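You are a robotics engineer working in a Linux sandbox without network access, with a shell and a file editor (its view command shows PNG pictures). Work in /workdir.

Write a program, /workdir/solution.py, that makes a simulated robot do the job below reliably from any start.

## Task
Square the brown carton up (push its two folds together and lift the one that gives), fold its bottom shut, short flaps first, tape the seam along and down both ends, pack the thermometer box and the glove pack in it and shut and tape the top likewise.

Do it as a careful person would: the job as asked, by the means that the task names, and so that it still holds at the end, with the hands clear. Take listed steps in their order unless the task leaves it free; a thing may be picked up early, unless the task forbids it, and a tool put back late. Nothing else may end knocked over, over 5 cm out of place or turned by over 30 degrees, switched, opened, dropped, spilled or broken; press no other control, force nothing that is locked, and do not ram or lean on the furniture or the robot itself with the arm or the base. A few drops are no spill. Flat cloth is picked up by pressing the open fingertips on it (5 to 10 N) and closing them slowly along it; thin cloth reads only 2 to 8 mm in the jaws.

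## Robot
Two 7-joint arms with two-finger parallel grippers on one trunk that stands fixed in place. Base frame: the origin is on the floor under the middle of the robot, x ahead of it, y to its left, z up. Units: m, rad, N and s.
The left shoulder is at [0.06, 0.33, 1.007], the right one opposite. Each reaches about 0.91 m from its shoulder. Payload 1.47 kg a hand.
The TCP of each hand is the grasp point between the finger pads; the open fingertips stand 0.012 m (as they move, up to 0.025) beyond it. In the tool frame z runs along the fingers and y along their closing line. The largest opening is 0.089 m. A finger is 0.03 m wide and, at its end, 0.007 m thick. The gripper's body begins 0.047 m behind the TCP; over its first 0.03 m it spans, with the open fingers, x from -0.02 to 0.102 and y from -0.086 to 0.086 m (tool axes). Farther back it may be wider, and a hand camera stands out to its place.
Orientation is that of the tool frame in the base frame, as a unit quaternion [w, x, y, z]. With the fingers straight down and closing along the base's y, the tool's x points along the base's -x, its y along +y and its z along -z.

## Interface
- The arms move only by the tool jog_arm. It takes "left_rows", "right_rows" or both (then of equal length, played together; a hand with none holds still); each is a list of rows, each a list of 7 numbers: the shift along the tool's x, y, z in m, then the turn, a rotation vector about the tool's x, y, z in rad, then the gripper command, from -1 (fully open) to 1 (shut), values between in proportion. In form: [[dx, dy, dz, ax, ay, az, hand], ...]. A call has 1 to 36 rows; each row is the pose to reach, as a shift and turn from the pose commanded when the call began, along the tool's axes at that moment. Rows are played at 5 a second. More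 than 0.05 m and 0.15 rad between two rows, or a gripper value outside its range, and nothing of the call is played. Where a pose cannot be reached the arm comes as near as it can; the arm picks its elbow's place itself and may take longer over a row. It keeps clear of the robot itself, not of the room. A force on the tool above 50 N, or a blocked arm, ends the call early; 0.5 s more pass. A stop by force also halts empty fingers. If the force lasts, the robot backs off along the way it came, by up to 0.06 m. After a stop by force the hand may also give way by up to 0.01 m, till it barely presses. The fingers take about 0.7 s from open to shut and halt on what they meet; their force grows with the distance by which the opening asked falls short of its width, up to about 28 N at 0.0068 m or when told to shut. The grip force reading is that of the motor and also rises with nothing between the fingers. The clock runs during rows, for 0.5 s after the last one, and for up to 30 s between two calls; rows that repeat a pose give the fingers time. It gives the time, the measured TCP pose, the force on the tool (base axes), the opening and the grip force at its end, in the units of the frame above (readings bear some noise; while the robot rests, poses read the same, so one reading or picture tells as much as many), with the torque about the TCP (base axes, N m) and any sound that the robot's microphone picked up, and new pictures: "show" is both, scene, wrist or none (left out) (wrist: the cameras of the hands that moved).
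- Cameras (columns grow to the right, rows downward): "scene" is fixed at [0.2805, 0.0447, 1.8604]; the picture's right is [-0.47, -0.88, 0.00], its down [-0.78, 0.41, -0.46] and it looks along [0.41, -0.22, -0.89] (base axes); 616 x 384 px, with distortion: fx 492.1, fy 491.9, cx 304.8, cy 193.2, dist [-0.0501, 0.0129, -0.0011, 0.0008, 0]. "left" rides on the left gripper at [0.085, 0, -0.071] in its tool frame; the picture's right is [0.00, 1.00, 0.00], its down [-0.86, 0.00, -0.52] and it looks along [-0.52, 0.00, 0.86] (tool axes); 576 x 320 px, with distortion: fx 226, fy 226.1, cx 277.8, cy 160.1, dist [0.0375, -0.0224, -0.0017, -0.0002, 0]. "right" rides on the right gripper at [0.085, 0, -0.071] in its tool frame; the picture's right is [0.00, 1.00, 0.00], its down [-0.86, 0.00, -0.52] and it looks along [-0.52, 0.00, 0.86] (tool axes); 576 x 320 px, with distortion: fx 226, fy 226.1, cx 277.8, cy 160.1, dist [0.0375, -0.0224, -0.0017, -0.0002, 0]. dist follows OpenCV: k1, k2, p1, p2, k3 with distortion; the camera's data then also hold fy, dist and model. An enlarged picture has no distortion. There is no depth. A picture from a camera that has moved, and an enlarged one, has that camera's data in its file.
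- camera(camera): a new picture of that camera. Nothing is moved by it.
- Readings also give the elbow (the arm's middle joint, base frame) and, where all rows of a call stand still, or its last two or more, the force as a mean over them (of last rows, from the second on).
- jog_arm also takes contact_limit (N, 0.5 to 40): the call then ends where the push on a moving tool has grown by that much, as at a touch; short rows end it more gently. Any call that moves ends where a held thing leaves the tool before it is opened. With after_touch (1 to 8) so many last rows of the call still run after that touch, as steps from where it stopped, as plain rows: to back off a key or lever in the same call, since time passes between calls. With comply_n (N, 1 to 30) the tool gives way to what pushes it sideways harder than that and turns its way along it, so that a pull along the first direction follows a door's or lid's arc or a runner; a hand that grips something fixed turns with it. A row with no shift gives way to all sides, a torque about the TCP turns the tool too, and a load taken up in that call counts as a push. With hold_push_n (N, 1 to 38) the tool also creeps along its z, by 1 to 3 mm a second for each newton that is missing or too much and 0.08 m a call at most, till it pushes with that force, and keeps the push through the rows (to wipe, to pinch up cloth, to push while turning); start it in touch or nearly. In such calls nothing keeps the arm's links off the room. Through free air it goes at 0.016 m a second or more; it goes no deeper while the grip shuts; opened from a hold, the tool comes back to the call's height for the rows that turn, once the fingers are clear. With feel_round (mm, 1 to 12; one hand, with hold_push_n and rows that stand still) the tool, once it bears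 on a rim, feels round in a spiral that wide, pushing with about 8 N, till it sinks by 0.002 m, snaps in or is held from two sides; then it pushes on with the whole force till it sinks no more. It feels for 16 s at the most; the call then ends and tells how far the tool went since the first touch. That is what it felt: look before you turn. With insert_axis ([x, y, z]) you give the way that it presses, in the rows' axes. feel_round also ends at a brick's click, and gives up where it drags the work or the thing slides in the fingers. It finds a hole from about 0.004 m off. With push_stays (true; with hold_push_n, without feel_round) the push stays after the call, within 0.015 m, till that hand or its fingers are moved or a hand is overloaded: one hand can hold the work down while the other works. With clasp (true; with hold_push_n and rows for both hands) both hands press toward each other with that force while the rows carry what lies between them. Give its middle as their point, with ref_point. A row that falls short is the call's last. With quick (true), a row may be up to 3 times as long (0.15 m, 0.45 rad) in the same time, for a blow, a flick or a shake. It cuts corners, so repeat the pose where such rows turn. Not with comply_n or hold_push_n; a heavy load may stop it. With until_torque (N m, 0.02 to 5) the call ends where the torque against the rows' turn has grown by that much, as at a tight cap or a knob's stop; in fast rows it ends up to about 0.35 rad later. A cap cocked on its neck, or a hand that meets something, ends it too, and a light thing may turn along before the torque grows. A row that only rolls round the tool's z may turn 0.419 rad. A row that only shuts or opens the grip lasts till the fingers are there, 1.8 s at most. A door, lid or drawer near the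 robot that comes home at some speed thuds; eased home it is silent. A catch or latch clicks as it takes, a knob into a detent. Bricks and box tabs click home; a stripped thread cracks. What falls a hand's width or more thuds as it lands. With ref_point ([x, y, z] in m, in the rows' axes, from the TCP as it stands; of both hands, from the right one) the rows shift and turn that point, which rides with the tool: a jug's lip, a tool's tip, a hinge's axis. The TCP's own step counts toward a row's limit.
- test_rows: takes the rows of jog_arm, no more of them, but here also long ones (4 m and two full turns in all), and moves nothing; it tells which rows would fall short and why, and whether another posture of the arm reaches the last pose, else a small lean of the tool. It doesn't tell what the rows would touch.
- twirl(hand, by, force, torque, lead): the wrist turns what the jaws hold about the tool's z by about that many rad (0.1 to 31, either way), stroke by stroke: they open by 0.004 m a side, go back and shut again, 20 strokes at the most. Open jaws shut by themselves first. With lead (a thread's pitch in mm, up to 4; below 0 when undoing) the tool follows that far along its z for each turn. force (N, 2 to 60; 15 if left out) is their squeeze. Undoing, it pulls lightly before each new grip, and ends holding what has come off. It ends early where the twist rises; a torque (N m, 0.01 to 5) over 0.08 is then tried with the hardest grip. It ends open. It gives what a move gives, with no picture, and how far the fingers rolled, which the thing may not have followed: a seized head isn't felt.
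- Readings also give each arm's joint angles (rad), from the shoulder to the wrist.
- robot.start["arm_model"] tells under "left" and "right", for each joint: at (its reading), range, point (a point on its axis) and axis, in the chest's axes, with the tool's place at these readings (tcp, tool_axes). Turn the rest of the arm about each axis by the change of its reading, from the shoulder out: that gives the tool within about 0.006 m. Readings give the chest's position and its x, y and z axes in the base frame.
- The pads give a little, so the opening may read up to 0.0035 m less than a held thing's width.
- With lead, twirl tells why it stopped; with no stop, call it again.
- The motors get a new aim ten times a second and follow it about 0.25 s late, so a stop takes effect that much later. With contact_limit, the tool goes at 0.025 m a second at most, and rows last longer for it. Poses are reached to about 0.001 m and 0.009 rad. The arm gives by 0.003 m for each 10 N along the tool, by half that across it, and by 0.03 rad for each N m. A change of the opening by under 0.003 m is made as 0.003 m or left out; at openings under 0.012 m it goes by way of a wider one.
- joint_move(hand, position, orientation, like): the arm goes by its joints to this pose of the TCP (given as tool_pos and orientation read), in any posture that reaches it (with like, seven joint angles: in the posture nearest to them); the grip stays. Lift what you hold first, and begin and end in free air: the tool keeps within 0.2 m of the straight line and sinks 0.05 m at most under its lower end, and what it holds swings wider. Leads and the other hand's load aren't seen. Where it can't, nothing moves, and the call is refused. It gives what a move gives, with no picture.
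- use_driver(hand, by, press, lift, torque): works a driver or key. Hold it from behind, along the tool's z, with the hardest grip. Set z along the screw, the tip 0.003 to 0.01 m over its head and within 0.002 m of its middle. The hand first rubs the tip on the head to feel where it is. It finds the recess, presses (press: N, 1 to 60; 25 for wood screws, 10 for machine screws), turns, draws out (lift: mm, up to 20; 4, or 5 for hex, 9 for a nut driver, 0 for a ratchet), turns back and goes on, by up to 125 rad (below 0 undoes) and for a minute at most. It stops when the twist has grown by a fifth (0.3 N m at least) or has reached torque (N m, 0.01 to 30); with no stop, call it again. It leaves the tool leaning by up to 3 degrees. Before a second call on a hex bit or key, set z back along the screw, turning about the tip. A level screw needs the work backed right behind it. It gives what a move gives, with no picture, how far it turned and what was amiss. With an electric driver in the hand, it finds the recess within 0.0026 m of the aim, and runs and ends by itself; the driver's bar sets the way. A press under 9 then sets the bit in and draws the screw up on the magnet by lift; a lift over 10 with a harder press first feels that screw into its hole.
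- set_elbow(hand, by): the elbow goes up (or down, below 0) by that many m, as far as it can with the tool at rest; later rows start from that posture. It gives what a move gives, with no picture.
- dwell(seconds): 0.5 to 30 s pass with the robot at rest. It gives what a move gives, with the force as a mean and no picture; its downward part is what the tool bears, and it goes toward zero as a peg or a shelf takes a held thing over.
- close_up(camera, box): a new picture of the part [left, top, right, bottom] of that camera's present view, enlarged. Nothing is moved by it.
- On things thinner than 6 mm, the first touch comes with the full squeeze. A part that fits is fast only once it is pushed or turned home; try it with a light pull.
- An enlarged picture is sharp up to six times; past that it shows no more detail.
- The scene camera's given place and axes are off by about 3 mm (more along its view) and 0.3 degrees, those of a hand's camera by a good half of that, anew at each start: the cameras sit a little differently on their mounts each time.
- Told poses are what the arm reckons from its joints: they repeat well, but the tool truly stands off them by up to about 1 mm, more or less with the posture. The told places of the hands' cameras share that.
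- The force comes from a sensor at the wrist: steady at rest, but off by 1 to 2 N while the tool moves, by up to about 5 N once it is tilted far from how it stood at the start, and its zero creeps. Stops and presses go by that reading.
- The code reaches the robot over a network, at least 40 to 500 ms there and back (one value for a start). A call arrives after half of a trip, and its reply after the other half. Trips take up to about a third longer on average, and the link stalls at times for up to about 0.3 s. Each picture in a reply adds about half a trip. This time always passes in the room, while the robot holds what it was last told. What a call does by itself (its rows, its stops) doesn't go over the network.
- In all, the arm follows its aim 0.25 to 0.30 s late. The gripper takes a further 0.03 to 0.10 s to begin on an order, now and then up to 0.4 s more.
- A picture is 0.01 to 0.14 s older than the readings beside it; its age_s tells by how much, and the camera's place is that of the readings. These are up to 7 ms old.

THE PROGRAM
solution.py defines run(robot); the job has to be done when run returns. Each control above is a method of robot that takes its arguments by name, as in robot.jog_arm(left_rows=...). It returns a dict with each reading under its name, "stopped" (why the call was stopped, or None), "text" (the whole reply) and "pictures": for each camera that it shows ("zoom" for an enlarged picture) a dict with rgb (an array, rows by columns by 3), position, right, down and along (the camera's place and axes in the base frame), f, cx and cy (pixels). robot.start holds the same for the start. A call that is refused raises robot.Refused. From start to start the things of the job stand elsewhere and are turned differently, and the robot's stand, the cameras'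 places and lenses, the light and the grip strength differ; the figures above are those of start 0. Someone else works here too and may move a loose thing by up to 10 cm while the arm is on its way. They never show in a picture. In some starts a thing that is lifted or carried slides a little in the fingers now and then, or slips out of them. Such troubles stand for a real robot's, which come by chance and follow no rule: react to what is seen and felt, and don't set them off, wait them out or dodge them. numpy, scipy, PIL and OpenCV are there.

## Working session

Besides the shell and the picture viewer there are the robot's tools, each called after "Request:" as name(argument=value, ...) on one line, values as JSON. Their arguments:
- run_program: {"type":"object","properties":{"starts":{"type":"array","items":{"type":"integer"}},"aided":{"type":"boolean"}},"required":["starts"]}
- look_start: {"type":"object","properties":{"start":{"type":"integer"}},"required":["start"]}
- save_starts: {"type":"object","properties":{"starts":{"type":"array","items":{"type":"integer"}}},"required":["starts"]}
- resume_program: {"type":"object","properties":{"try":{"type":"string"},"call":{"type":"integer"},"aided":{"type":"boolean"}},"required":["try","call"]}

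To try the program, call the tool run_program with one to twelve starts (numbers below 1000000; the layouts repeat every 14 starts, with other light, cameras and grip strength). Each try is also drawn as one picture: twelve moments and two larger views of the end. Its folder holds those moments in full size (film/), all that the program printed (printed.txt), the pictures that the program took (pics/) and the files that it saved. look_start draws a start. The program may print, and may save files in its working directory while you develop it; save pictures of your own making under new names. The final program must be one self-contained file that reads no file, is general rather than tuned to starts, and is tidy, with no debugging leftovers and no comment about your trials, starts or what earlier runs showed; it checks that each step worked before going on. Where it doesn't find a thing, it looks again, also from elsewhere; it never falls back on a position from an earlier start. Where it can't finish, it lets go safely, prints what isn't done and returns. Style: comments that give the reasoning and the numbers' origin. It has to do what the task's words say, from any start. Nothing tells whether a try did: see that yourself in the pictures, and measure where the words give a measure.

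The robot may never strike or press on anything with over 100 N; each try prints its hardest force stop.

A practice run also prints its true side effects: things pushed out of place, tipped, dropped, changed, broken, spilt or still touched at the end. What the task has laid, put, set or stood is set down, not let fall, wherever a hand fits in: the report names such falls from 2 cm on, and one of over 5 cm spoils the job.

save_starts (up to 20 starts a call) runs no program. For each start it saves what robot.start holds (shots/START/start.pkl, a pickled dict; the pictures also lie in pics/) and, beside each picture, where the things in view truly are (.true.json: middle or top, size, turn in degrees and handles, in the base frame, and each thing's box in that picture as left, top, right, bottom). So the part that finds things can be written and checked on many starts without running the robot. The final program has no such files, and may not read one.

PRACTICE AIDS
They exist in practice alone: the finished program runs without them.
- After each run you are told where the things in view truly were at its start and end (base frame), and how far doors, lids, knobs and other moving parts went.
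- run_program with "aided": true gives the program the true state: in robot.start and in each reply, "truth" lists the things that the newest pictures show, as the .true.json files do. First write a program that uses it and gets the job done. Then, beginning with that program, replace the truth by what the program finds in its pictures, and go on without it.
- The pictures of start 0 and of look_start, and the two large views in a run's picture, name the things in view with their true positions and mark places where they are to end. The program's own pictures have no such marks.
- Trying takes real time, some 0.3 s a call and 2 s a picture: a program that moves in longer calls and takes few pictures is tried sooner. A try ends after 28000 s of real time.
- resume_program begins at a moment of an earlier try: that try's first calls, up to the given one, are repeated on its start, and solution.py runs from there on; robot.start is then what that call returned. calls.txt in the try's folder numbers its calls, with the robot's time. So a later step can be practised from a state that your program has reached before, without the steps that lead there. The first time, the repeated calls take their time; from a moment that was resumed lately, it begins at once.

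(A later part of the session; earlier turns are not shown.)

```bash
cd /workdir/src && cat b_things.py c_eyes.py
```

```text
# ------------------------------------------------------------------------------------------------------------
# The things
# ------------------------------------------------------------------------------------------------------------

# The carton's measures: long and short wall from crease to crease, wall height, flap length, card thickness.
LENGTH, WIDTH, WALL, FLAP, CARD = 0.2135, 0.1435, 0.101, 0.07, 0.0035
SLOT = 0.005  # by which a flap ends short of each corner
# Its three attitudes, each named by the height of the face that is shut next: none when it lies on a long wall,
# flap + wall + card when it stands on its open top flaps, wall + card above and below when it stands on its bottom.
LYING, BOTTOM_UP, UPRIGHT = 0.0, 0.1745, 0.106
UNFOLDED, FOLDED = (0, 0, 0, 0), (90, 90, 90, 90)


def slab(a, b, reach):
    """The corners of a piece of card that has the edge a-b and extends from it by the vector reach."""
    half = unit(np.cross(b - a, reach)) * CARD / 2
    return np.array([point + side for point in (a, b, a + reach, b + reach) for side in (half, -half)])


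class Carton(NamedTuple):
    """The carton. s runs along its long walls, n is level and a quarter turn to the left of s.

    Standing, s points toward the robot's left shoulder: the near end is at +s, the far end at -s, the left
    wall at -n and the right wall at +n. Lying, s points to the right and the bottom flaps face the robot.
    """
    centre: np.ndarray  # the point of the table under the middle of the four walls
    yaw: float  # heading of s
    deck: float
    skew: float = 90.0  # angle from the long to the short walls: 2 when flat, 90 when square
    flaps: tuple = UNFOLDED  # inward bends of the upper flaps: left, near, right, far

    @property
    def s(self):
        return heading(self.yaw)

    @property
    def n(self):
        return heading(self.yaw + 90)

    @property
    def body(self):
        """The middle of the four walls, with axes along the long walls, across them and toward the upper flaps."""
        if self.deck == LYING:
            return Pose(self.centre + (WIDTH * sin(self.skew) + CARD) / 2 * Z, np.column_stack([self.s, Z, -self.n]))
        return Pose(self.centre + (self.deck - CARD - WALL / 2) * Z, turn(Z, self.yaw))

    @property
    def play(self):
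        """By how much its skew and its flaps may well be off. Flat, they cannot move; taped, it keeps its skew."""
        if self.deck == LYING:
            return (1, 0.1) if self.skew < 5 else (15, 3)
        return (15, 14) if self.deck == BOTTOM_UP else (2, 14)

    def at(self, s, n, z):
        """A point given from the middle of the deck."""
        return self.centre + s * self.s + n * self.n + (self.deck + z) * Z

    def parts(self):
        across = WIDTH / 2 * heading(self.skew)
        creases = [a * LENGTH / 2 * X + b * across for a, b in ((-1, -1), (1, -1), (1, 1), (-1, 1))]
        pieces = []
        for k, bend in enumerate(self.flaps):
            a, b = creases[k], creases[(k + 1) % 4]
            inward = unit(np.cross(Z, b - a))
            hinge = (WALL / 2 - CARD * (k % 2)) * Z  # the short flaps hinge one card lower, to lie under the long ones
            inset = SLOT * unit(b - a)
            pieces += [slab(a - WALL / 2 * Z, b - WALL / 2 * Z, WALL * Z),
                       slab(a + inset + hinge, b - inset + hinge, FLAP * (cos(bend) * Z + sin(bend) * inward)),
                       slab(a + inset - hinge, b - inset - hinge, FLAP * (inward if self.deck == UPRIGHT else -Z))]
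        return self.body.carry(pieces)

    def near(self, points, margin):
        """Whether any of the points comes within margin of the box around the carton."""
        axes = turn(Z, self.yaw)
        own, others = self.parts().reshape(-1, 3) @ axes, points @ axes
        return np.any(np.all((others > own.min(axis=0) - margin) & (others < own.max(axis=0) + margin), axis=1))


class Pack(NamedTuple):
    """A box to be packed. Its sides and the right half of its top bear its colour, the left half is white."""
    name: str
    colour: str
    length: float
    width: float
    height: float

    @property
    def spans(self):
        """Its extent in its own frame, which has the origin in the middle of its underside."""
        return (-self.length / 2, self.length / 2), (-self.width / 2, self.width / 2), (0, self.height)

    def parts(self, lies, eye):
        """The coloured faces that show from the point eye, if the pack has the pose lies."""
        xs, ys, zs = self.spans
        eye = (eye - lies.p) @ lies.R
        faces = [corners(xs, (ys[0], 0), zs[1:])]
        faces += [corners([x], ys, zs) for x in xs if eye[0] / x > 1]
        faces += [corners(xs, [y], zs) for y in ys if eye[1] / y > 1]
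        return lies.carry(faces)


PACKS = (Pack('thermometer box', 'teal', 0.17, 0.056, 0.04), Pack('glove pack', 'purple', 0.16, 0.054, 0.038))


def disc(x, y, z, radius):
    return np.array([(x + radius * cos(a), y + radius * sin(a), z) for a in range(0, 360, 10)])


# The tape gun lies on its side. Its own frame has the origin in the handle's middle, x toward the nose, y toward
# the side of the tape roll and the blade, and z along the axes of the roll and the roller.
GUN_HANDLE = corners((-0.054, 0.07), (-0.0097, 0.0097), (-0.015, 0.015))
GUN_HUB = disc(0.1284, 0.0266, 0.0271, 0.0364)  # the upper face of the roll's core; it and the handle are red
GUN_HUB_BACK = disc(0.1284, 0.0266, -0.024, 0.0364)[2:17]  # what the steel plate leaves free of its other face
GUN_ROLL = np.vstack([disc(0.1284, 0.0266, z, 0.054) for z in (-0.024, 0.024)])
ROLLER, ROLLER_RADIUS = np.array([0.2352, -0.0326, 0.0]), 0.012
GUN_TAPE = np.vstack([[(0.17, 0.0, z), *disc(*ROLLER[:2], z, ROLLER_RADIUS)] for z in (-0.024, 0.024)])  # its free end
# A gun that has fallen may also stand on its roller or on its roll, or lie on its hub. For each such turn about its
# length: the rise of its nose and the height of its origin.
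GUN_RESTS = {0: (0, 0.029), 90: (7, 0.0165), -90: (22, 0.032), 180: (4, 0.021)}


def resting_gun(place, yaw, roll):
    rise, height = GUN_RESTS[roll]
    return Pose(np.array([*place[:2], TABLE + height]), turn(Z, yaw) @ turn(Y, -rise) @ turn(X, roll))


# ------------------------------------------------------------------------------------------------------------
# Seeing: a thing is found by fitting the outline of its model to the outline of its colour in a picture
# ------------------------------------------------------------------------------------------------------------

# Hue and its tolerance in degrees, and least saturation, with the table taken as white. The least saturation is
# about half the thing's own, which puts the outline in the middle of a blurred edge.
COLOURS = {'brown': (30, 16, 0.24), 'red': (0, 13, 0.3), 'orange': (25, 12, 0.35),
           'teal': (188, 22, 0.17), 'purple': (260, 25, 0.15)}


def outside(shapes, pixels):
    """How far the pixels lie outside the union of some convex shapes (negative inside)."""
    distance = np.full(len(pixels), np.inf)
    for shape in shapes:
        hull = shape[cv2.convexHull(shape.astype(np.float32), returnPoints=False).ravel()]
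        normals = (np.roll(hull, -1, axis=0) - hull)[:, ::-1] * [1, -1]
        normals /= np.linalg.norm(normals, axis=1, keepdims=True) + 1e-9
        distance = np.minimum(distance, (pixels @ normals.T - np.sum(hull * normals, axis=1)).max(axis=1))
    return distance


def grown(mask, pixels):
    return cv2.dilate(mask.astype(np.uint8), np.ones((2 * pixels + 1,) * 2, np.uint8)) > 0


def slid(lies, x):
    """A pose on the table, varied by three unknowns."""
    return lies.about(lies.p, Z, 15 * x[2]) + 0.03 * np.array([*x[:2], 0])


class View:
    """A picture, freed of its distortion and its colour cast, and doubled in size so that outlines come out finer."""

    def __init__(self, picture, arms=()):
        self.eye = np.array(picture['position'])
        self.axes = np.column_stack([picture['right'], picture['down'], picture['along']])
        fx, fy = picture['f'], picture.get('fy', picture['f'])
        lens = np.array([[fx, 0, picture['cx']], [0, fy, picture['cy']], [0, 0, 1]])
        self.lens = np.diag([2, 2, 1]) @ lens
        rows, columns = picture['rgb'].shape[:2]
        source = cv2.initUndistortRectifyMap(lens, np.array(picture.get('dist', np.zeros(5)), float), None, self.lens,
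                                             (2 * columns, 2 * rows), cv2.CV_32FC1)
        rgb = cv2.remap(cv2.GaussianBlur(picture['rgb'].astype(np.float32), (0, 0), 0.6), *source, cv2.INTER_LINEAR)
        paleness = np.where(rgb.max(axis=2) < 250, rgb.min(axis=2), 0)
        white = rgb[paleness >= np.percentile(paleness, 88)].mean(axis=0)
        self.rgb = rgb / (white + 1e-3)
        self.hue, self.saturation, self.value = cv2.split(cv2.cvtColor(self.rgb, cv2.COLOR_RGB2HSV))
        # Nothing is known behind the black fingers, behind the arms and beyond the picture's edge.
        # A thin black line is a gap and hides nothing.
        black = grown(~grown(~grown(self.value < 0.13, 2), 7), 5)
        self.hidden = black | self.drawn(arms)
        self.hidden[[0, -1]] = self.hidden[:, [0, -1]] = True

    def project(self, points):
        seen = (points - self.eye) @ self.axes @ self.lens.T
        return seen[..., :2] / np.maximum(seen[..., 2:], 0.01)

    def on_level(self, pixels, z):
        """The points at height z that show at these pixels."""
        rays = np.column_stack([pixels, np.ones(len(pixels))]) @ np.linalg.inv(self.lens).T @ self.axes.T
        return self.eye + rays * (z - self.eye[2]) / np.minimum(rays[:, 2:], -1e-3)

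    def drawn(self, parts):
        """The pixels that some convex parts cover; parts that reach behind the camera are left out."""
        mask = np.zeros(self.value.shape, np.uint8)
        for part in parts:
            if np.all((part - self.eye) @ self.axes[:, 2] > 0.02):
                cv2.fillConvexPoly(mask, cv2.convexHull(self.project(part).round().astype(np.int32)), 1)
        return mask > 0

    def coloured(self, colour):
        hue, tolerance, saturation = COLOURS[colour]
        mask = (np.abs((self.hue - hue + 180) % 360 - 180) < tolerance) & (self.saturation > saturation) & ~self.hidden
        if colour == 'brown':  # green is at most 0.88 of red on card, even in the shade, and at least 0.91 on the floor
            mask &= self.rgb[..., 1] < 0.895 * self.rgb[..., 0]
        return cv2.morphologyEx(mask.astype(np.uint8), cv2.MORPH_OPEN, np.ones((3, 3), np.uint8)) > 0

    def patch(self, colour, z, reach, around, within):
        """The largest patch of a colour whose middle, taken at height z, lies within a distance of the point around,
        together with the patches in its reach. Gives its pixels, its middle and the heading of its long axis."""
        _, labels, stats, middles = cv2.connectedComponentsWithStats(self.coloured(colour).astype(np.uint8))
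        places = self.on_level(middles, z)
        areas = stats[:, cv2.CC_STAT_AREA] * (np.linalg.norm((places - around)[:, :2], axis=1) < within)
        areas[0] = 0
        if areas.max() < 150:
            return None
        in_reach = np.linalg.norm(places - places[areas.argmax()], axis=1) < reach
        mask = (in_reach & (areas > 0.06 * areas.max()))[labels]
        points = self.on_level(np.argwhere(mask)[::5, ::-1], z)
        x, y = np.linalg.eigh(np.cov(points[:, :2].T))[1][:, 1]
        return mask, points.mean(axis=0), np.degrees(np.arctan2(y, x))

    def fit(self, mask, guesses, varied, unknowns, parts):
        """The variation of one of the guesses whose convex parts have the mask's outline, or None.

        varied(guess, x) varies a guess by some unknowns, scaled so that 1 is a change that may well be.
        """
        # Slots, creases and lettering inside a patch are no outline.
        mask = cv2.morphologyEx(mask.astype(np.uint8), cv2.MORPH_CLOSE, np.ones((7, 7), np.uint8)) > 0
        outline = np.argwhere(mask & grown(~mask, 1) & ~grown(self.hidden, 4))[:, ::-1].astype(float)
        if len(outline) < 80:
            return None
        outline = outline[::len(outline) // 400 + 1]
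        unity = np.eye(unknowns + 1)
        best, least = None, np.inf
        for guess in guesses:
            def misses(x):  # one more unknown lets blur thicken or thin the whole patch, by about a pixel
                return outside(map(self.project, parts(varied(guess, x[:-1]))), outline) - x[-1]

            # Gauss-Newton steps that heed ever nearer points only (scale, in pixels), so that stray edges drop out.
            x = np.zeros(unknowns + 1)
            for scale in (60, 40, 30, 20, 14, 10, 7, 5, 4, 3, 3):
                miss, prior = misses(x), 4 * scale ** 2
                slopes = np.column_stack([misses(x + 0.001 * way) - miss for way in unity]) / 0.001
                weighted = slopes.T / (1 + (miss / scale) ** 2) ** 2
                x -= np.linalg.solve(weighted @ slopes + prior * unity, weighted @ miss + prior * x)
            found = varied(guess, x[:-1])
            drawn = self.drawn(parts(found)) & ~self.hidden
            strays = np.mean(1 - 1 / (1 + (misses(x) / 3) ** 2))
            empty, spilt = np.sum(drawn & ~mask) / (drawn.sum() + 1), np.mean(~grown(drawn, 3)[mask])
            # Lettering and glare leave up to two fifths of a pack's faces empty.
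            if strays < 0.6 and empty < 0.45 and spilt < 0.15 and strays + empty + spilt < least:
                best, least = found, strays + empty + spilt
        return best

    def table_edge(self):
        """The x of the table's near edge, where the dark floor gives way to the pale top."""
        xs = np.arange(0.38, 0.66, 0.002)
        grid = corners(xs, np.linspace(-0.6, 0.2, 41), [TABLE]).reshape(len(xs), -1, 3)
        u, v = self.project(grid).astype(np.float32).T
        seen = cv2.remap(np.where(self.hidden, np.nan, self.value).astype(np.float32), u, v, cv2.INTER_NEAREST,
                         borderValue=np.nan)
        rises = np.nansum(np.clip(seen[:, 4:] - seen[:, :-4], 0, 0.3), axis=0)
        return xs[2 + rises.argmax()] if rises.max() > 2 else None

    def carton(self, like, *others):
        """The carton, which is expected to be like the first one given, but may have the shape of the others."""
        patch = self.patch('brown', like.body.p[2], 0.16, like.centre, 0.3)
        if patch is None:
            return None
        mask, middle, long_axis = patch
        if like.deck == UPRIGHT:  # what lies in it makes no hole
            mask = binary_fill_holes(mask)

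        def varied(box, x):
            skew, bend = box.play
            return Carton(box.centre + 0.05 * np.array([*x[:2], 0]), box.yaw + 20 * x[2], box.deck,
                          box.skew + skew * x[3], tuple(box.flaps + bend * x[4:]))

        # It is looked for both where it is expected and where the patch is, in case it has been moved.
        guesses = [like, *others]
        guesses += [box._replace(centre=np.array([*middle[:2], TABLE]),
                                 yaw=box.yaw + (long_axis - box.yaw + 90) % 180 - 90) for box in guesses]
        return self.fit(mask, guesses, varied, 8, Carton.parts)

    def tape(self, box, s, z):
        """How much more the red exceeds the green on the carton's middle line, at this place, than beside it.

        That is about 1 on bare card and 2 on the brown tape, and white glare leaves it alone.
        """
        def warmth(ns):
            u, v = self.project(np.array([box.at(s, n, z) for n in ns])).astype(np.float32).T
            red, green, _ = np.median(cv2.remap(self.rgb, u, v, cv2.INTER_LINEAR).reshape(-1, 3), axis=0)
            return red - green

        beside = np.linspace(0.034, 0.054, 5)  # the tape is 0.048 wide
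        return warmth(np.linspace(-0.014, 0.014, 9)) / warmth([*beside, *-beside])

    def taped(self, box):
        """Whether tape shows on most of the seam."""
        return np.median([self.tape(box, s, 0) for s in np.linspace(-0.09, 0.09, 7)]) > 1.5

    def packed(self, box, pack):
        """Whether the pack's colour shows in the carton's mouth, on an eighth or more of the 4800 pixels of its top."""
        mouth = [box.at(s * LENGTH / 2, n * WIDTH / 2, 0) for s in (-1, 1) for n in (-1, 1)]
        return np.sum(self.coloured(pack.colour) & self.drawn([np.array(mouth)])) > 600

    def pack(self, pack):
        """The pose of the middle of the pack's underside, with x pointing away from the robot."""
        patch = self.patch(pack.colour, TABLE + pack.height, 0.14, 0.7 * X, 0.4)
        if patch is None:
            return None
        mask, middle, long_axis = patch

        def lettering(lies):  # the white half bears some, the table on the other side of the coloured half doesn't
            half = self.drawn([lies.carry(corners((-0.07, 0.07), (0.005, 0.022), [pack.height]))])
            detail = np.abs(cv2.Laplacian(cv2.GaussianBlur(self.value, (0, 0), 2), cv2.CV_32F))
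            return detail[half & ~self.hidden & ~mask].sum()

        guesses = [Pose(middle + pack.width / 4 * heading(yaw + 90) - pack.height * Z, turn(Z, yaw))
                   for yaw in (long_axis, long_axis + 180)]
        fits = [self.fit(mask, [guess], slid, 3, lambda lies: pack.parts(lies, self.eye)) for guess in guesses]
        lies = max((found for found in fits if found is not None), key=lettering, default=None)
        return None if lies is None else lies if lies.R[0, 0] > 0 else lies.about(lies.p, Z, 180)

    def held_pack(self, pack, middle, along):
        """By how much a pack in the jaws lies farther along than it should, if the middle of its top is at middle.

        Its far end shows this. Gives None if that is not seen; it nears the picture's top at about 0.012.
        """
        pixels = np.argwhere(self.coloured(pack.colour))[:, ::-1]
        points = self.on_level(pixels, middle[2]) - middle
        own = np.abs(points @ np.cross(Z, along)) < pack.width / 2
        if own.sum() < 500 or np.percentile(pixels[own, 1], 0.3) < 15:
            return None
        return np.percentile(points[own] @ along, 99.7) - pack.length / 2

    def gun(self):
        """The pose of the tape gun on the table."""
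        patch = self.patch('red', TABLE + 0.05, 0.2, np.array([0.7, -0.5, 0]), 0.4)
        if patch is None:
            return None
        mask, middle, long_axis = patch
        # Lying, it shows its handle and its hub. Their middle is ahead of the handle's, and their long axis aslant.
        for roll, hub, ahead, slant in ((0, GUN_HUB, 0.08, 12), (180, GUN_HUB_BACK, 0.03, -16)):
            guesses = [resting_gun(middle - ahead * heading(yaw), yaw - slant, roll)
                       for yaw in (long_axis, long_axis + 180)]
            lies = self.fit(mask, guesses, slid, 3, lambda lies: [lies.carry(GUN_HANDLE), lies.carry(hub)])
            if lies is not None and np.sum(red := mask[self.drawn([lies.carry(hub)])]) > 0.6 * red.size:
                return lies
        # If it stands, little of the hub shows, and the tape has to tell on what.
        if (tape := self.patch('orange', TABLE + 0.09, 0.16, middle, 0.25)) is None:
            return None
        yaw = long_axis if heading(long_axis) @ (tape[1] - middle) > 0 else long_axis + 180
        guesses = [resting_gun(middle - 0.03 * heading(yaw), yaw, roll) for roll in (90, -90)]
        return self.fit(mask | tape[0], guesses, slid, 3,
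                        lambda lies: [lies.carry(part) for part in (GUN_HANDLE, GUN_ROLL, GUN_TAPE)])

    def held_gun(self, tool, grip):
        """The tool's pose in the frame of the gun that it holds, which may have sagged or slid from the pose grip."""
        def varied(pose, x):
            return pose.about(pose.p, Y, 6 * x[3]) + x[:3] * [0.01, 0.002, 0.002]

        def hub(pose):
            return [tool.carry((GUN_HUB - pose.p) @ pose.R)]

        # The hub fills half the picture's height. The handle is left out: the fingers' shine spoils its outline.
        _, labels = cv2.connectedComponents(self.coloured('red').astype(np.uint8))
        counts = np.bincount(labels[self.drawn(hub(grip))], minlength=2)
        return self.fit(labels == 1 + counts[1:].argmax(), [grip], varied, 4, hub)


def looking(place, side, slant, distance, camera):
    """The tool pose for a view of a place from some side, slanted off the vertical, with the camera toward camera.

    The camera looks 31 degrees off the fingers; 23 put the place in the half of the picture that they leave free.
    """
    back = sin(slant) * unit(side) + cos(slant) * Z
    return put(CAMERA, frame(-back, camera) @ turn(Y, 23), place + distance * back)


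class Eyes:
    """The cameras. latest is the view that was taken last."""

    def __init__(self, rig):
        self.rig, self.latest = rig, None

    def view(self, camera):
        picture = self.rig.take(self.rig.robot.camera(camera=camera))['pictures'][camera]
        arms = [part for hand in self.rig.hands if hand.side != camera for part in hand.arm_parts()]
        self.latest = View(picture, arms)
        return self.latest

    def seek(self, name, hand, place, find, side=180):
        """What find makes of the first view of the place in which it finds anything.

        The hand looks from that side and from either side of it, from 0.45 away, where its camera sees a metre of
        the table. Then the fixed camera, which is coarser, has its turn.
        """
        hand.opening = OPEN
        for aside, slant in ((0, 24), (-40, 30), (40, 30)):
            try:
                hand.go(looking(place, heading(side + aside), slant, 0.45, heading(side + aside)))
            except NoWay:
                continue
            if (found := find(self.view(hand.side))) is not None:
                return found
        hand.park()
        if (found := find(self.view('scene'))) is None:
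            raise Trouble(f'the {name} is not to be seen')
        return found
```

```bash
cd /workdir/src && sed -n 1,345p d_job.py
```

```text
# ------------------------------------------------------------------------------------------------------------
# The job
# ------------------------------------------------------------------------------------------------------------

# The parts of the table at which a camera is pointed first; each view covers 0.3 and more around them.
PACK_AREA, CARTON_AREA, GUN_AREA = np.array([(0.68, 0.07, TABLE), (0.65, -0.25, TABLE), (0.72, -0.58, TABLE)])

# The tool's pose in the gun's frame: the jaws take the handle near the frame and lean back along it by 46 degrees,
# just short of where the palm meets it. That lean lets the right wrist follow the gun all round the carton.
GUN_GRIP = Pose(np.array([0.045, 0, 0.005]), frame((sin(46), 0, -cos(46)), X))


class Job:
    """Its steps return True when they see that their aim is reached; otherwise they work toward it."""

    def __init__(self, robot):
        self.rig = Rig(robot)
        self.left, self.right = self.rig.hands
        self.eyes = Eyes(self.rig)
        self.edge = None  # x of the table's near edge
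        self.gun_place = None  # where the tape gun belongs, while it is away from there
        self.fold_heights = itertools.cycle((0, 0.001, -0.001, 0.002))  # the arm's own error is about 0.001

    @property
    def box(self):
        return self.rig.carton

    @box.setter
    def box(self, carton):
        self.rig.carton = carton

    def steps(self):
        """Each step with the number of rounds that it may take: those it needs, and four or more for troubles."""
        return [('square the carton up', self.square_up, 14),
                ('shut and tape its bottom', self.shut, 8),
                ('turn it over', self.turn_over, 7),
                ('pack the thermometer box', lambda: self.put_in(PACKS[0], 0), 6),
                ('pack the glove pack', lambda: self.put_in(PACKS[1], PACKS[0].height), 6),
                ('shut and tape its top', self.shut, 8),
                ('put the tape gun back', self.stow_gun, 5)]

    def at_work(self, skew=90):
        """The standing carton at the place where it is worked on.

        That is as near as the table's edge allows, and between the packs and the gun. Its seam points at the left
        shoulder, so that the left hand can hold it from one end while the right one tapes it from the side.
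        A skewed carton is longer and stands a little nearer, to keep its right flap in reach.
        """
        centre = np.array([max(0.605, self.edge + 0.095), -0.19, TABLE]) + 0.05 * cos(skew) * heading(154)
        return Carton(centre, 154, self.box.deck or BOTTOM_UP, skew, self.box.flaps)

    def find_carton(self, *others):
        """Looks for the carton near where it was left. It may also have the shape of the others."""
        like = self.box
        if not self.left.holds:
            self.left.park()
        side = 180 if like.deck == LYING else like.yaw  # along the seam, no wall is seen edge-on
        self.box = self.eyes.seek('carton', self.right, like.body.p, lambda view: view.carton(like, *others), side)
        return self.box

    # Squaring up --------------------------------------------------------------------------------------------

    def square_up(self):
        if self.edge is None:
            self.box = Carton(CARTON_AREA, -90, LYING, 2)
            self.left.park()
            self.edge = self.eyes.seek('table', self.right, self.box.centre - 0.05 * X, View.table_edge)
        # Both hands reach the folds here, and the walls lie wholly on the table.
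        flat = Carton(np.array([max(0.605, self.edge + 0.07), -0.27, TABLE]), -90, LYING, 2)
        box = self.find_carton(flat, flat._replace(skew=40), self.at_work(45))
        if box.deck == BOTTOM_UP:
            return self.set_square(box)
        if box.skew > 25:
            self.stand(box)
        elif np.linalg.norm(box.centre - flat.centre) > 0.025 or abs(box.yaw - flat.yaw) > 7:
            self.drag(box, flat)
        else:
            self.push_folds(box)
        return False

    def drag(self, box, goal):
        """Slides the flat carton under both open fingertips, which hold it better than the table does."""
        right = self.right
        start, end = (put((0, 0, tip(OPEN)), frame(-Z, -flat.n), flat.centre + 2 * CARD * Z) for flat in (box, goal))
        right.go(start + 0.08 * Z, start, end)
        right.move(start + 0.008 * Z, step=0.02, rest=2)
        right.tare()
        right.press(-Z, 12, 2200)
        # If it has been moved meanwhile, the planned stroke could take it over the table's edge.
        seen = self.eyes.view('scene').carton(box)
        if seen is not None and np.linalg.norm(seen.centre - box.centre) > 0.03:
            box = seen
        right.move(right.aim.about(box.centre, Z, goal.yaw - box.yaw) + (goal.centre - box.centre), step=0.008, rest=1)
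        self.box = goal

    def push_folds(self, box):
        """Pushes the flat carton's two folds together and lifts the right one, which gives.

        The left fold ends a long wall that lies on the table, and stays down against the left fingers. The right
        fold ends a short wall, and rises on a circle round that wall's other crease. The hands aim closer together
        than the folds are, by overlap, so that the arms' give keeps up a push of 5 to 15 N.
        """
        left, right, s = self.left, self.right, box.s
        left.opening = right.opening = 0.045  # two fingertips on each fold, so that the carton cannot turn
        span = LENGTH + WIDTH - 2 * CARD
        lead = (-EDGE, 0, tip(0.045))
        stop = put(lead, leaning(-s, 5, -s), box.centre - span / 2 * s + CARD * Z)
        push = put(lead, leaning(s, 13, s), box.centre + span / 2 * s + (0.0092 + next(self.fold_heights)) * Z)

        def lifted(angle, overlap):
            return push + (WIDTH - CARD) * ((cos(angle) - 1) * s + (sin(angle) - sin(2)) * Z) - overlap / 2 * s

        left.go(stop - 0.012 * s + 0.08 * Z, stop, stop + 0.2 * Z)
        right.go(push + 0.012 * s + 0.08 * Z, push, lifted(86, 0.012))
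        for height, step in ((0.02, 0.04), (0, 0.01)):
            self.rig.move({left: [stop - 0.012 * s + height * Z], right: [push + 0.012 * s + height * Z]}, step, rest=1)
        self.rig.tare()
        self.rig.move({left: [stop + 0.003 * s], right: [push - 0.003 * s]}, step=0.003, rest=2)
        self.rig.move({left: [stop + 0.006 * s + 0.006 * Z, stop + 0.014 * s + 0.006 * Z],
                       right: [lifted(4.5, 0.012), lifted(4.5, 0.028)]}, step=0.002, rest=2)
        # The left hand leans ever farther back, out of the way of the wall that rises in front of it.
        for angle, overlap, lean in ((10, 0.028, 5), (20, 0.028, 5), (30, 0.024, 5), (45, 0.018, 5),
                                     (60, 0.014, 10), (74, 0.013, 17), (86, 0.013, 17)):
            self.rig.move({left: [put(lead, leaning(-s, lean, -s), stop.carry(lead) + overlap / 2 * s + 0.003 * Z)],
                           right: [lifted(angle, overlap)]}, step=0.008, rest=1)
            if not 1.5 < right.force @ s < 26:  # the fold has slipped off the fingers, or it does not give
                break
        # The creases spring back by some 46 degrees; the right hand follows them, so that nothing snaps.
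        self.rig.move({left: [left.aim - 0.004 * s], right: [lifted(min(angle, 60), 0.008), lifted(min(angle, 40), 0)]},
                      step=0.01)
        self.rig.move({left: [left.aim - 0.02 * s], right: [right.aim + 0.03 * s]}, step=0.01)
        self.rig.move({left: [left.aim + 0.16 * Z], right: [right.aim + 0.08 * Z]})
        self.box = box._replace(skew=40, centre=box.centre - WIDTH / 2 * (1 - cos(40)) * s)

    @staticmethod
    def pinching(box, side, along, bend):
        """The pose for pinching the upper long flap on the left (side -1) or right (1), along from its middle.

        The hand leans toward the near end, in the flap's plane; the fingertips reach halfway down to the crease.
        """
        hinge = side * WIDTH / 2 * heading(box.skew) + WALL / 2 * Z
        pose = Pose(hinge + along * X + 0.045 * Z, leaning(X, 35 if side > 0 else 40, -X))
        return box.body.holding(pose.about(hinge, side * X, bend))

    def pinch(self, goals):
        self.rig.move({hand: [pose.back(0.07)] for hand, pose in goals.items()}, step=0.02)
        self.rig.approach({hand: [pose] for hand, pose in goals.items()}, 10)  # brushing a short flap takes up to 8 N
        if not all(hand.grip('flap', CARD, 0.002) for hand in goals):
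            self.unpinch(*goals)
            raise Trouble('no flap is between the fingers')

    def unpinch(self, *hands):
        for hand in hands:
            hand.jaws(0.025)
        self.rig.move({hand: [hand.aim.back(0.08)] for hand in hands}, step=0.02)

    def stand(self, box):
        """Lifts the half-open carton by a bottom flap and stands it, bottom up, at the work place."""
        right = self.right
        standing = self.at_work(box.skew)
        grip, goal = (self.pinching(shape, 1, 0.01, box.flaps[2]) for shape in (box, standing))
        right.opening = 0.03
        right.go(grip.back(0.1) + 0.1 * Z, grip.back(0.07), grip, grip + 0.25 * Z)
        self.pinch({right: grip})
        right.move(grip + 0.25 * Z, step=0.03)  # high enough for its 0.24 from flap to flap to swing down
        right.swing(goal + 0.12 * Z, goal)
        right.move(goal + 0.025 * Z, step=0.02, rest=2)
        right.touch(goal - 0.01 * Z)
        self.unpinch(right)
        self.box = standing

    def set_square(self, box):
        """Tells whether the carton stands square at the work place; if not, puts that right by its long flaps.

        The creases spring back by some 46 degrees, so they are bent by as much past square. From a narrow skew the
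        hands would meet if they gripped where that needs them; then they grip farther apart and go half the way.
        """
        work, square = self.at_work(box.skew), abs(box.skew - 90) < 8
        if square and np.linalg.norm(box.centre - work.centre) < 0.015 and abs(box.yaw - work.yaw) < 5:
            return True
        grips, peak = ((0.006, -0.038), 110) if box.skew < 55 else ((0.035, 0.015), 137)
        skews = () if square else (*np.linspace(box.skew, peak, 8), peak, *np.linspace(peak, peak - 48, 5))
        way = [box, work, *map(self.at_work, skews)]
        # Holding the flaps at least 4 degrees out keeps the wrists 0.02 apart.
        paths = {hand: [self.pinching(shape, side, along, min(box.flaps[1 + side], -4)) for shape in way]
                 for hand, side, along in zip((self.right, self.left), (1, -1), grips)}
        for hand, path in paths.items():
            hand.opening = 0.032
            hand.go(path[0].back(0.09) + 0.02 * Z, *path)
        self.pinch({hand: path[0] for hand, path in paths.items()})
        # Lifted a little, it cannot trip over the flaps that it stands on.
        self.rig.move({hand: [pose + 0.008 * Z for pose in path] for hand, path in paths.items()}, step=0.008, rest=1)
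        self.rig.move({hand: path[-1:] for hand, path in paths.items()}, step=0.004)
        self.box = way[-1]
        self.unpinch(*paths)
        return False

    # Shutting and taping ------------------------------------------------------------------------------------

    def shut(self):
        """Folds the upper flaps in and tapes them. Let go untaped, the long flaps spring back to about 50 degrees."""
        sprung = [self.box._replace(flaps=(50, 88, right, 88)) for right in (50, 0)] if self.box.flaps[0] > 25 else []
        box = self.find_carton(*sprung)
        if box.flaps[0] > 25 and self.eyes.latest.taped(box) and self.sealed(box):
            return True
        if box.flaps[0] < 25:
            if not self.set_square(box):
                return False
            self.fold_short_flaps(box)
            self.fold_left_flap(box)
        self.fold_right_flap(box)
        self.fetch_gun()
        self.tape(self.box)
        self.box = self.box._replace(flaps=FOLDED)
        self.left.park()
        self.set_down(self.right)
        self.gun_place = None
        return False

    def sealed(self, box):
        """Whether tape shows all along the seam and 0.03 down both ends. Each hand looks at the half on its side."""
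        for hand, end, side, camera in ((self.right, -1, 1.2 * box.n - box.s, X), (self.left, 1, box.s, box.s)):
            hand.opening = OPEN
            hand.go(looking(box.at(end * LENGTH / 2, 0, -0.02), side, 40, 0.24, camera))
            view = self.eyes.view(hand.side)
            hand.park()
            seen = view.carton(box) or box
            places = [(s, 0) for s in np.arange(0.01, 0.1, 0.02)] + [((LENGTH + CARD) / 2, -z) for z in (0.012, 0.03)]
            if min(view.tape(seen, end * s, z) for s, z in places) < 1.22:  # low, as an end wall may be in the shade
                return False
        return True

    def fold_short_flaps(self, box):
        """Pushes both short flaps in; the right hand stays on the far one and so holds the carton.

        The fingertips follow arcs round the creases, given by how far inside the wall and how high they are. They
        keep 0.024 right of the seam, where the left flap will not come down on them.
        """
        left, right, s, n = self.left, self.right, box.s, box.n

        def near(x, z):
            return put((0, 0, tip(SHUT)), leaning(s, 55, -n), box.at(LENGTH / 2 - x, 0.024, z - 0.005))

        def far(x, z):  # the far finger of the open jaws does it, which keeps the hand within reach
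            return put((0, -OPEN / 2, tip(OPEN)), frame(-Z, n), box.at(x - LENGTH / 2, 0.024, z - 0.005))

        left.opening, right.opening = SHUT, OPEN
        right.go(far(-0.02, 0.1), far(-0.02, 0.05), far(0.06, 0))
        left.go(near(-0.05, 0.09), near(-0.03, 0.05), near(0.03, 0))
        self.rig.approach({left: [near(-0.026, 0.05)], right: [far(-0.02, 0.05)]})
        self.rig.tare()
        self.rig.move({left: [near(-0.006, 0.05), near(0.01, 0.045), near(0.025, 0.034)],
                       right: [far(0.0, 0.048), far(0.015, 0.042), far(0.03, 0.03)]}, step=0.008, rest=1)
        left.move(near(0.032, 0.018), near(0.033, 0.0), step=0.008, rest=1)
        right.move(far(0.042, 0.016), far(0.054, 0.005), far(0.06, -0.006), step=0.008, rest=2)
        self.box = box._replace(flaps=(box.flaps[0], 47, box.flaps[2], 47))
        if min(left.force @ Z, right.force @ Z) < 1.5:  # a folded flap pushes up with about 4 N
            raise Trouble('a short flap is not under the fingers')
        left.move(near(0.02, 0.02), near(-0.05, 0.09), step=0.015, rest=1)

    @staticmethod
    def folding(box, angle):
        """The pose for holding the near end of the left flap when that is bent in by the angle."""
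        hinge = box.at(0, -WIDTH / 2, -0.001)
        return Pose(hinge + 0.085 * box.s + 0.047 * Z, leaning(box.s, 70, box.s)).about(hinge, -box.s, angle)

    def fold_left_flap(self, box):
        """Brings the left flap down over the short ones and holds it there, which frees the right hand."""
        left, right = self.left, self.right
        arc = [self.folding(box, angle) for angle in np.linspace(box.flaps[0], 70, 9)]
        left.opening = 0.04
        left.go(arc[0].back(0.08), *arc)
        self.pinch({left: arc[0]})
        left.move(*arc[1:], step=0.008, rest=1)
        self.box = box._replace(flaps=(40, 88, box.flaps[2], 88))
        right.move(right.aim + 0.05 * Z, step=0.015)
        right.opening = SHUT
        right.move(right.aim + 0.05 * Z)

    def fold_right_flap(self, box):
        """Pushes the right flap down. The left hand then takes over, with a fingertip on each long flap."""
        left, right, s, n = self.left, self.right, box.s, box.n

        def push(x, z):  # leaning away from the left hand
            fingers = leaning(n - 0.7 * s, 25, n)[:, 2]
            return put((0, 0, tip(SHUT)), frame(fingers, np.cross(s, fingers)), box.at(-0.03, WIDTH / 2 - x, z))

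        def hold(across, z):  # at the near end, leaning away from where the tape begins
            return put((EDGE, 0, tip(0.04)), leaning(s, 30, s), box.at(0.07, across, z))

        if not left.holds:
            right.opening = SHUT
            right.go(push(-0.06, 0.11), push(0.042, 0.006))
        right.move(push(-0.06, 0.11), push(-0.055, 0.055), rest=1)
        arc = ((-0.02, 0.055), (-0.005, 0.052), (0.01, 0.044), (0.02, 0.034), (0.03, 0.022), (0.038, 0.012),
               (0.042, 0.006))
        right.move(*(push(x, z) for x, z in arc), step=0.008, rest=1)
        self.box = box._replace(flaps=(45, 88, 45, 88), centre=box.centre - 0.005 * n)  # the push shifts it that far
        if left.holds:
            left.move(self.folding(box, 55), self.folding(box, 40), step=0.008)
            self.unpinch(left)
        left.opening = 0.04
        left.go(hold(-0.03, 0.085) + 0.04 * s, hold(0, 0))
        left.move(hold(-0.022, 0.065), rest=2)
        left.tare()
        left.move(hold(-0.016, 0.04), hold(-0.008, 0.02), hold(0, 0.002), step=0.008, rest=2)
        left.press(-Z, 14)  # the flaps take half; the rest holds the carton on the table against the roller's push
        if left.pose.p[2] > hold(0, 0.008).p[2]:
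            raise Trouble('the long flaps do not go down')
        right.move(push(0.03, 0.03), push(-0.03, 0.1), step=0.015)

    def fetch_gun(self):
        lies = self.take(self.right, 'tape gun', GUN_AREA, View.gun, lambda lies: lies.holding(GUN_GRIP),
                         self.ready_gun, 0.06, 0.022)
        self.gun_place = self.gun_place or lies
        self.plan_return(GUN_GRIP)
        self.right.move(self.right.aim + 0.15 * Z, step=0.02, rest=2)

    def ready_gun(self, lies, grip):
        """A fall may leave the gun standing, upturned, or with its handle where the hand cannot get at it."""
        right, (nose, _, hub) = self.right, lies.R.T
        butt = Pose(lies.p - 0.03 * nose + 0.011 * Z, leaning(-nose, 25, -nose))
        if hub[2] > 0.5 and right.gets_to(grip + 0.11 * Z, grip):
            return True
        if abs(hub[2]) < 0.5:
            self.lay_gun_over(lies)
        elif hub[2] < 0 and right.gets_to(butt + 0.32 * Z, butt):
            self.turn_gun_over(butt)
        else:  # standing on either side of the hub, the fingertips can also turn the nose away from the robot
            top, right.opening = lies.carry(GUN_ROLL.mean(axis=0)) + 0.027 * Z, 0.08
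            angle = np.clip(-np.degrees(np.arctan2(nose[1], nose[0])), -35, 35)
            self.pull(right, [top], (GUN_AREA - top) * (X + Y), angle)
        return False

    def lay_gun_over(self, lies):
        """Takes the standing gun by the top of its roll (0.056 with hub and plate); a push would only slide it.

        Set down leaning by 55 degrees, twice what tips it, it sinks on to its side as the fingers leave.
        """
        nose, _, hub = lies.R.T
        roll = lies.carry(GUN_ROLL.mean(axis=0))
        grip = Pose(roll + 0.035 * Z, leaning(-nose, 40, nose))
        edge = roll * (X + Y) + TABLE * Z - 0.026 * hub  # over which it tips
```

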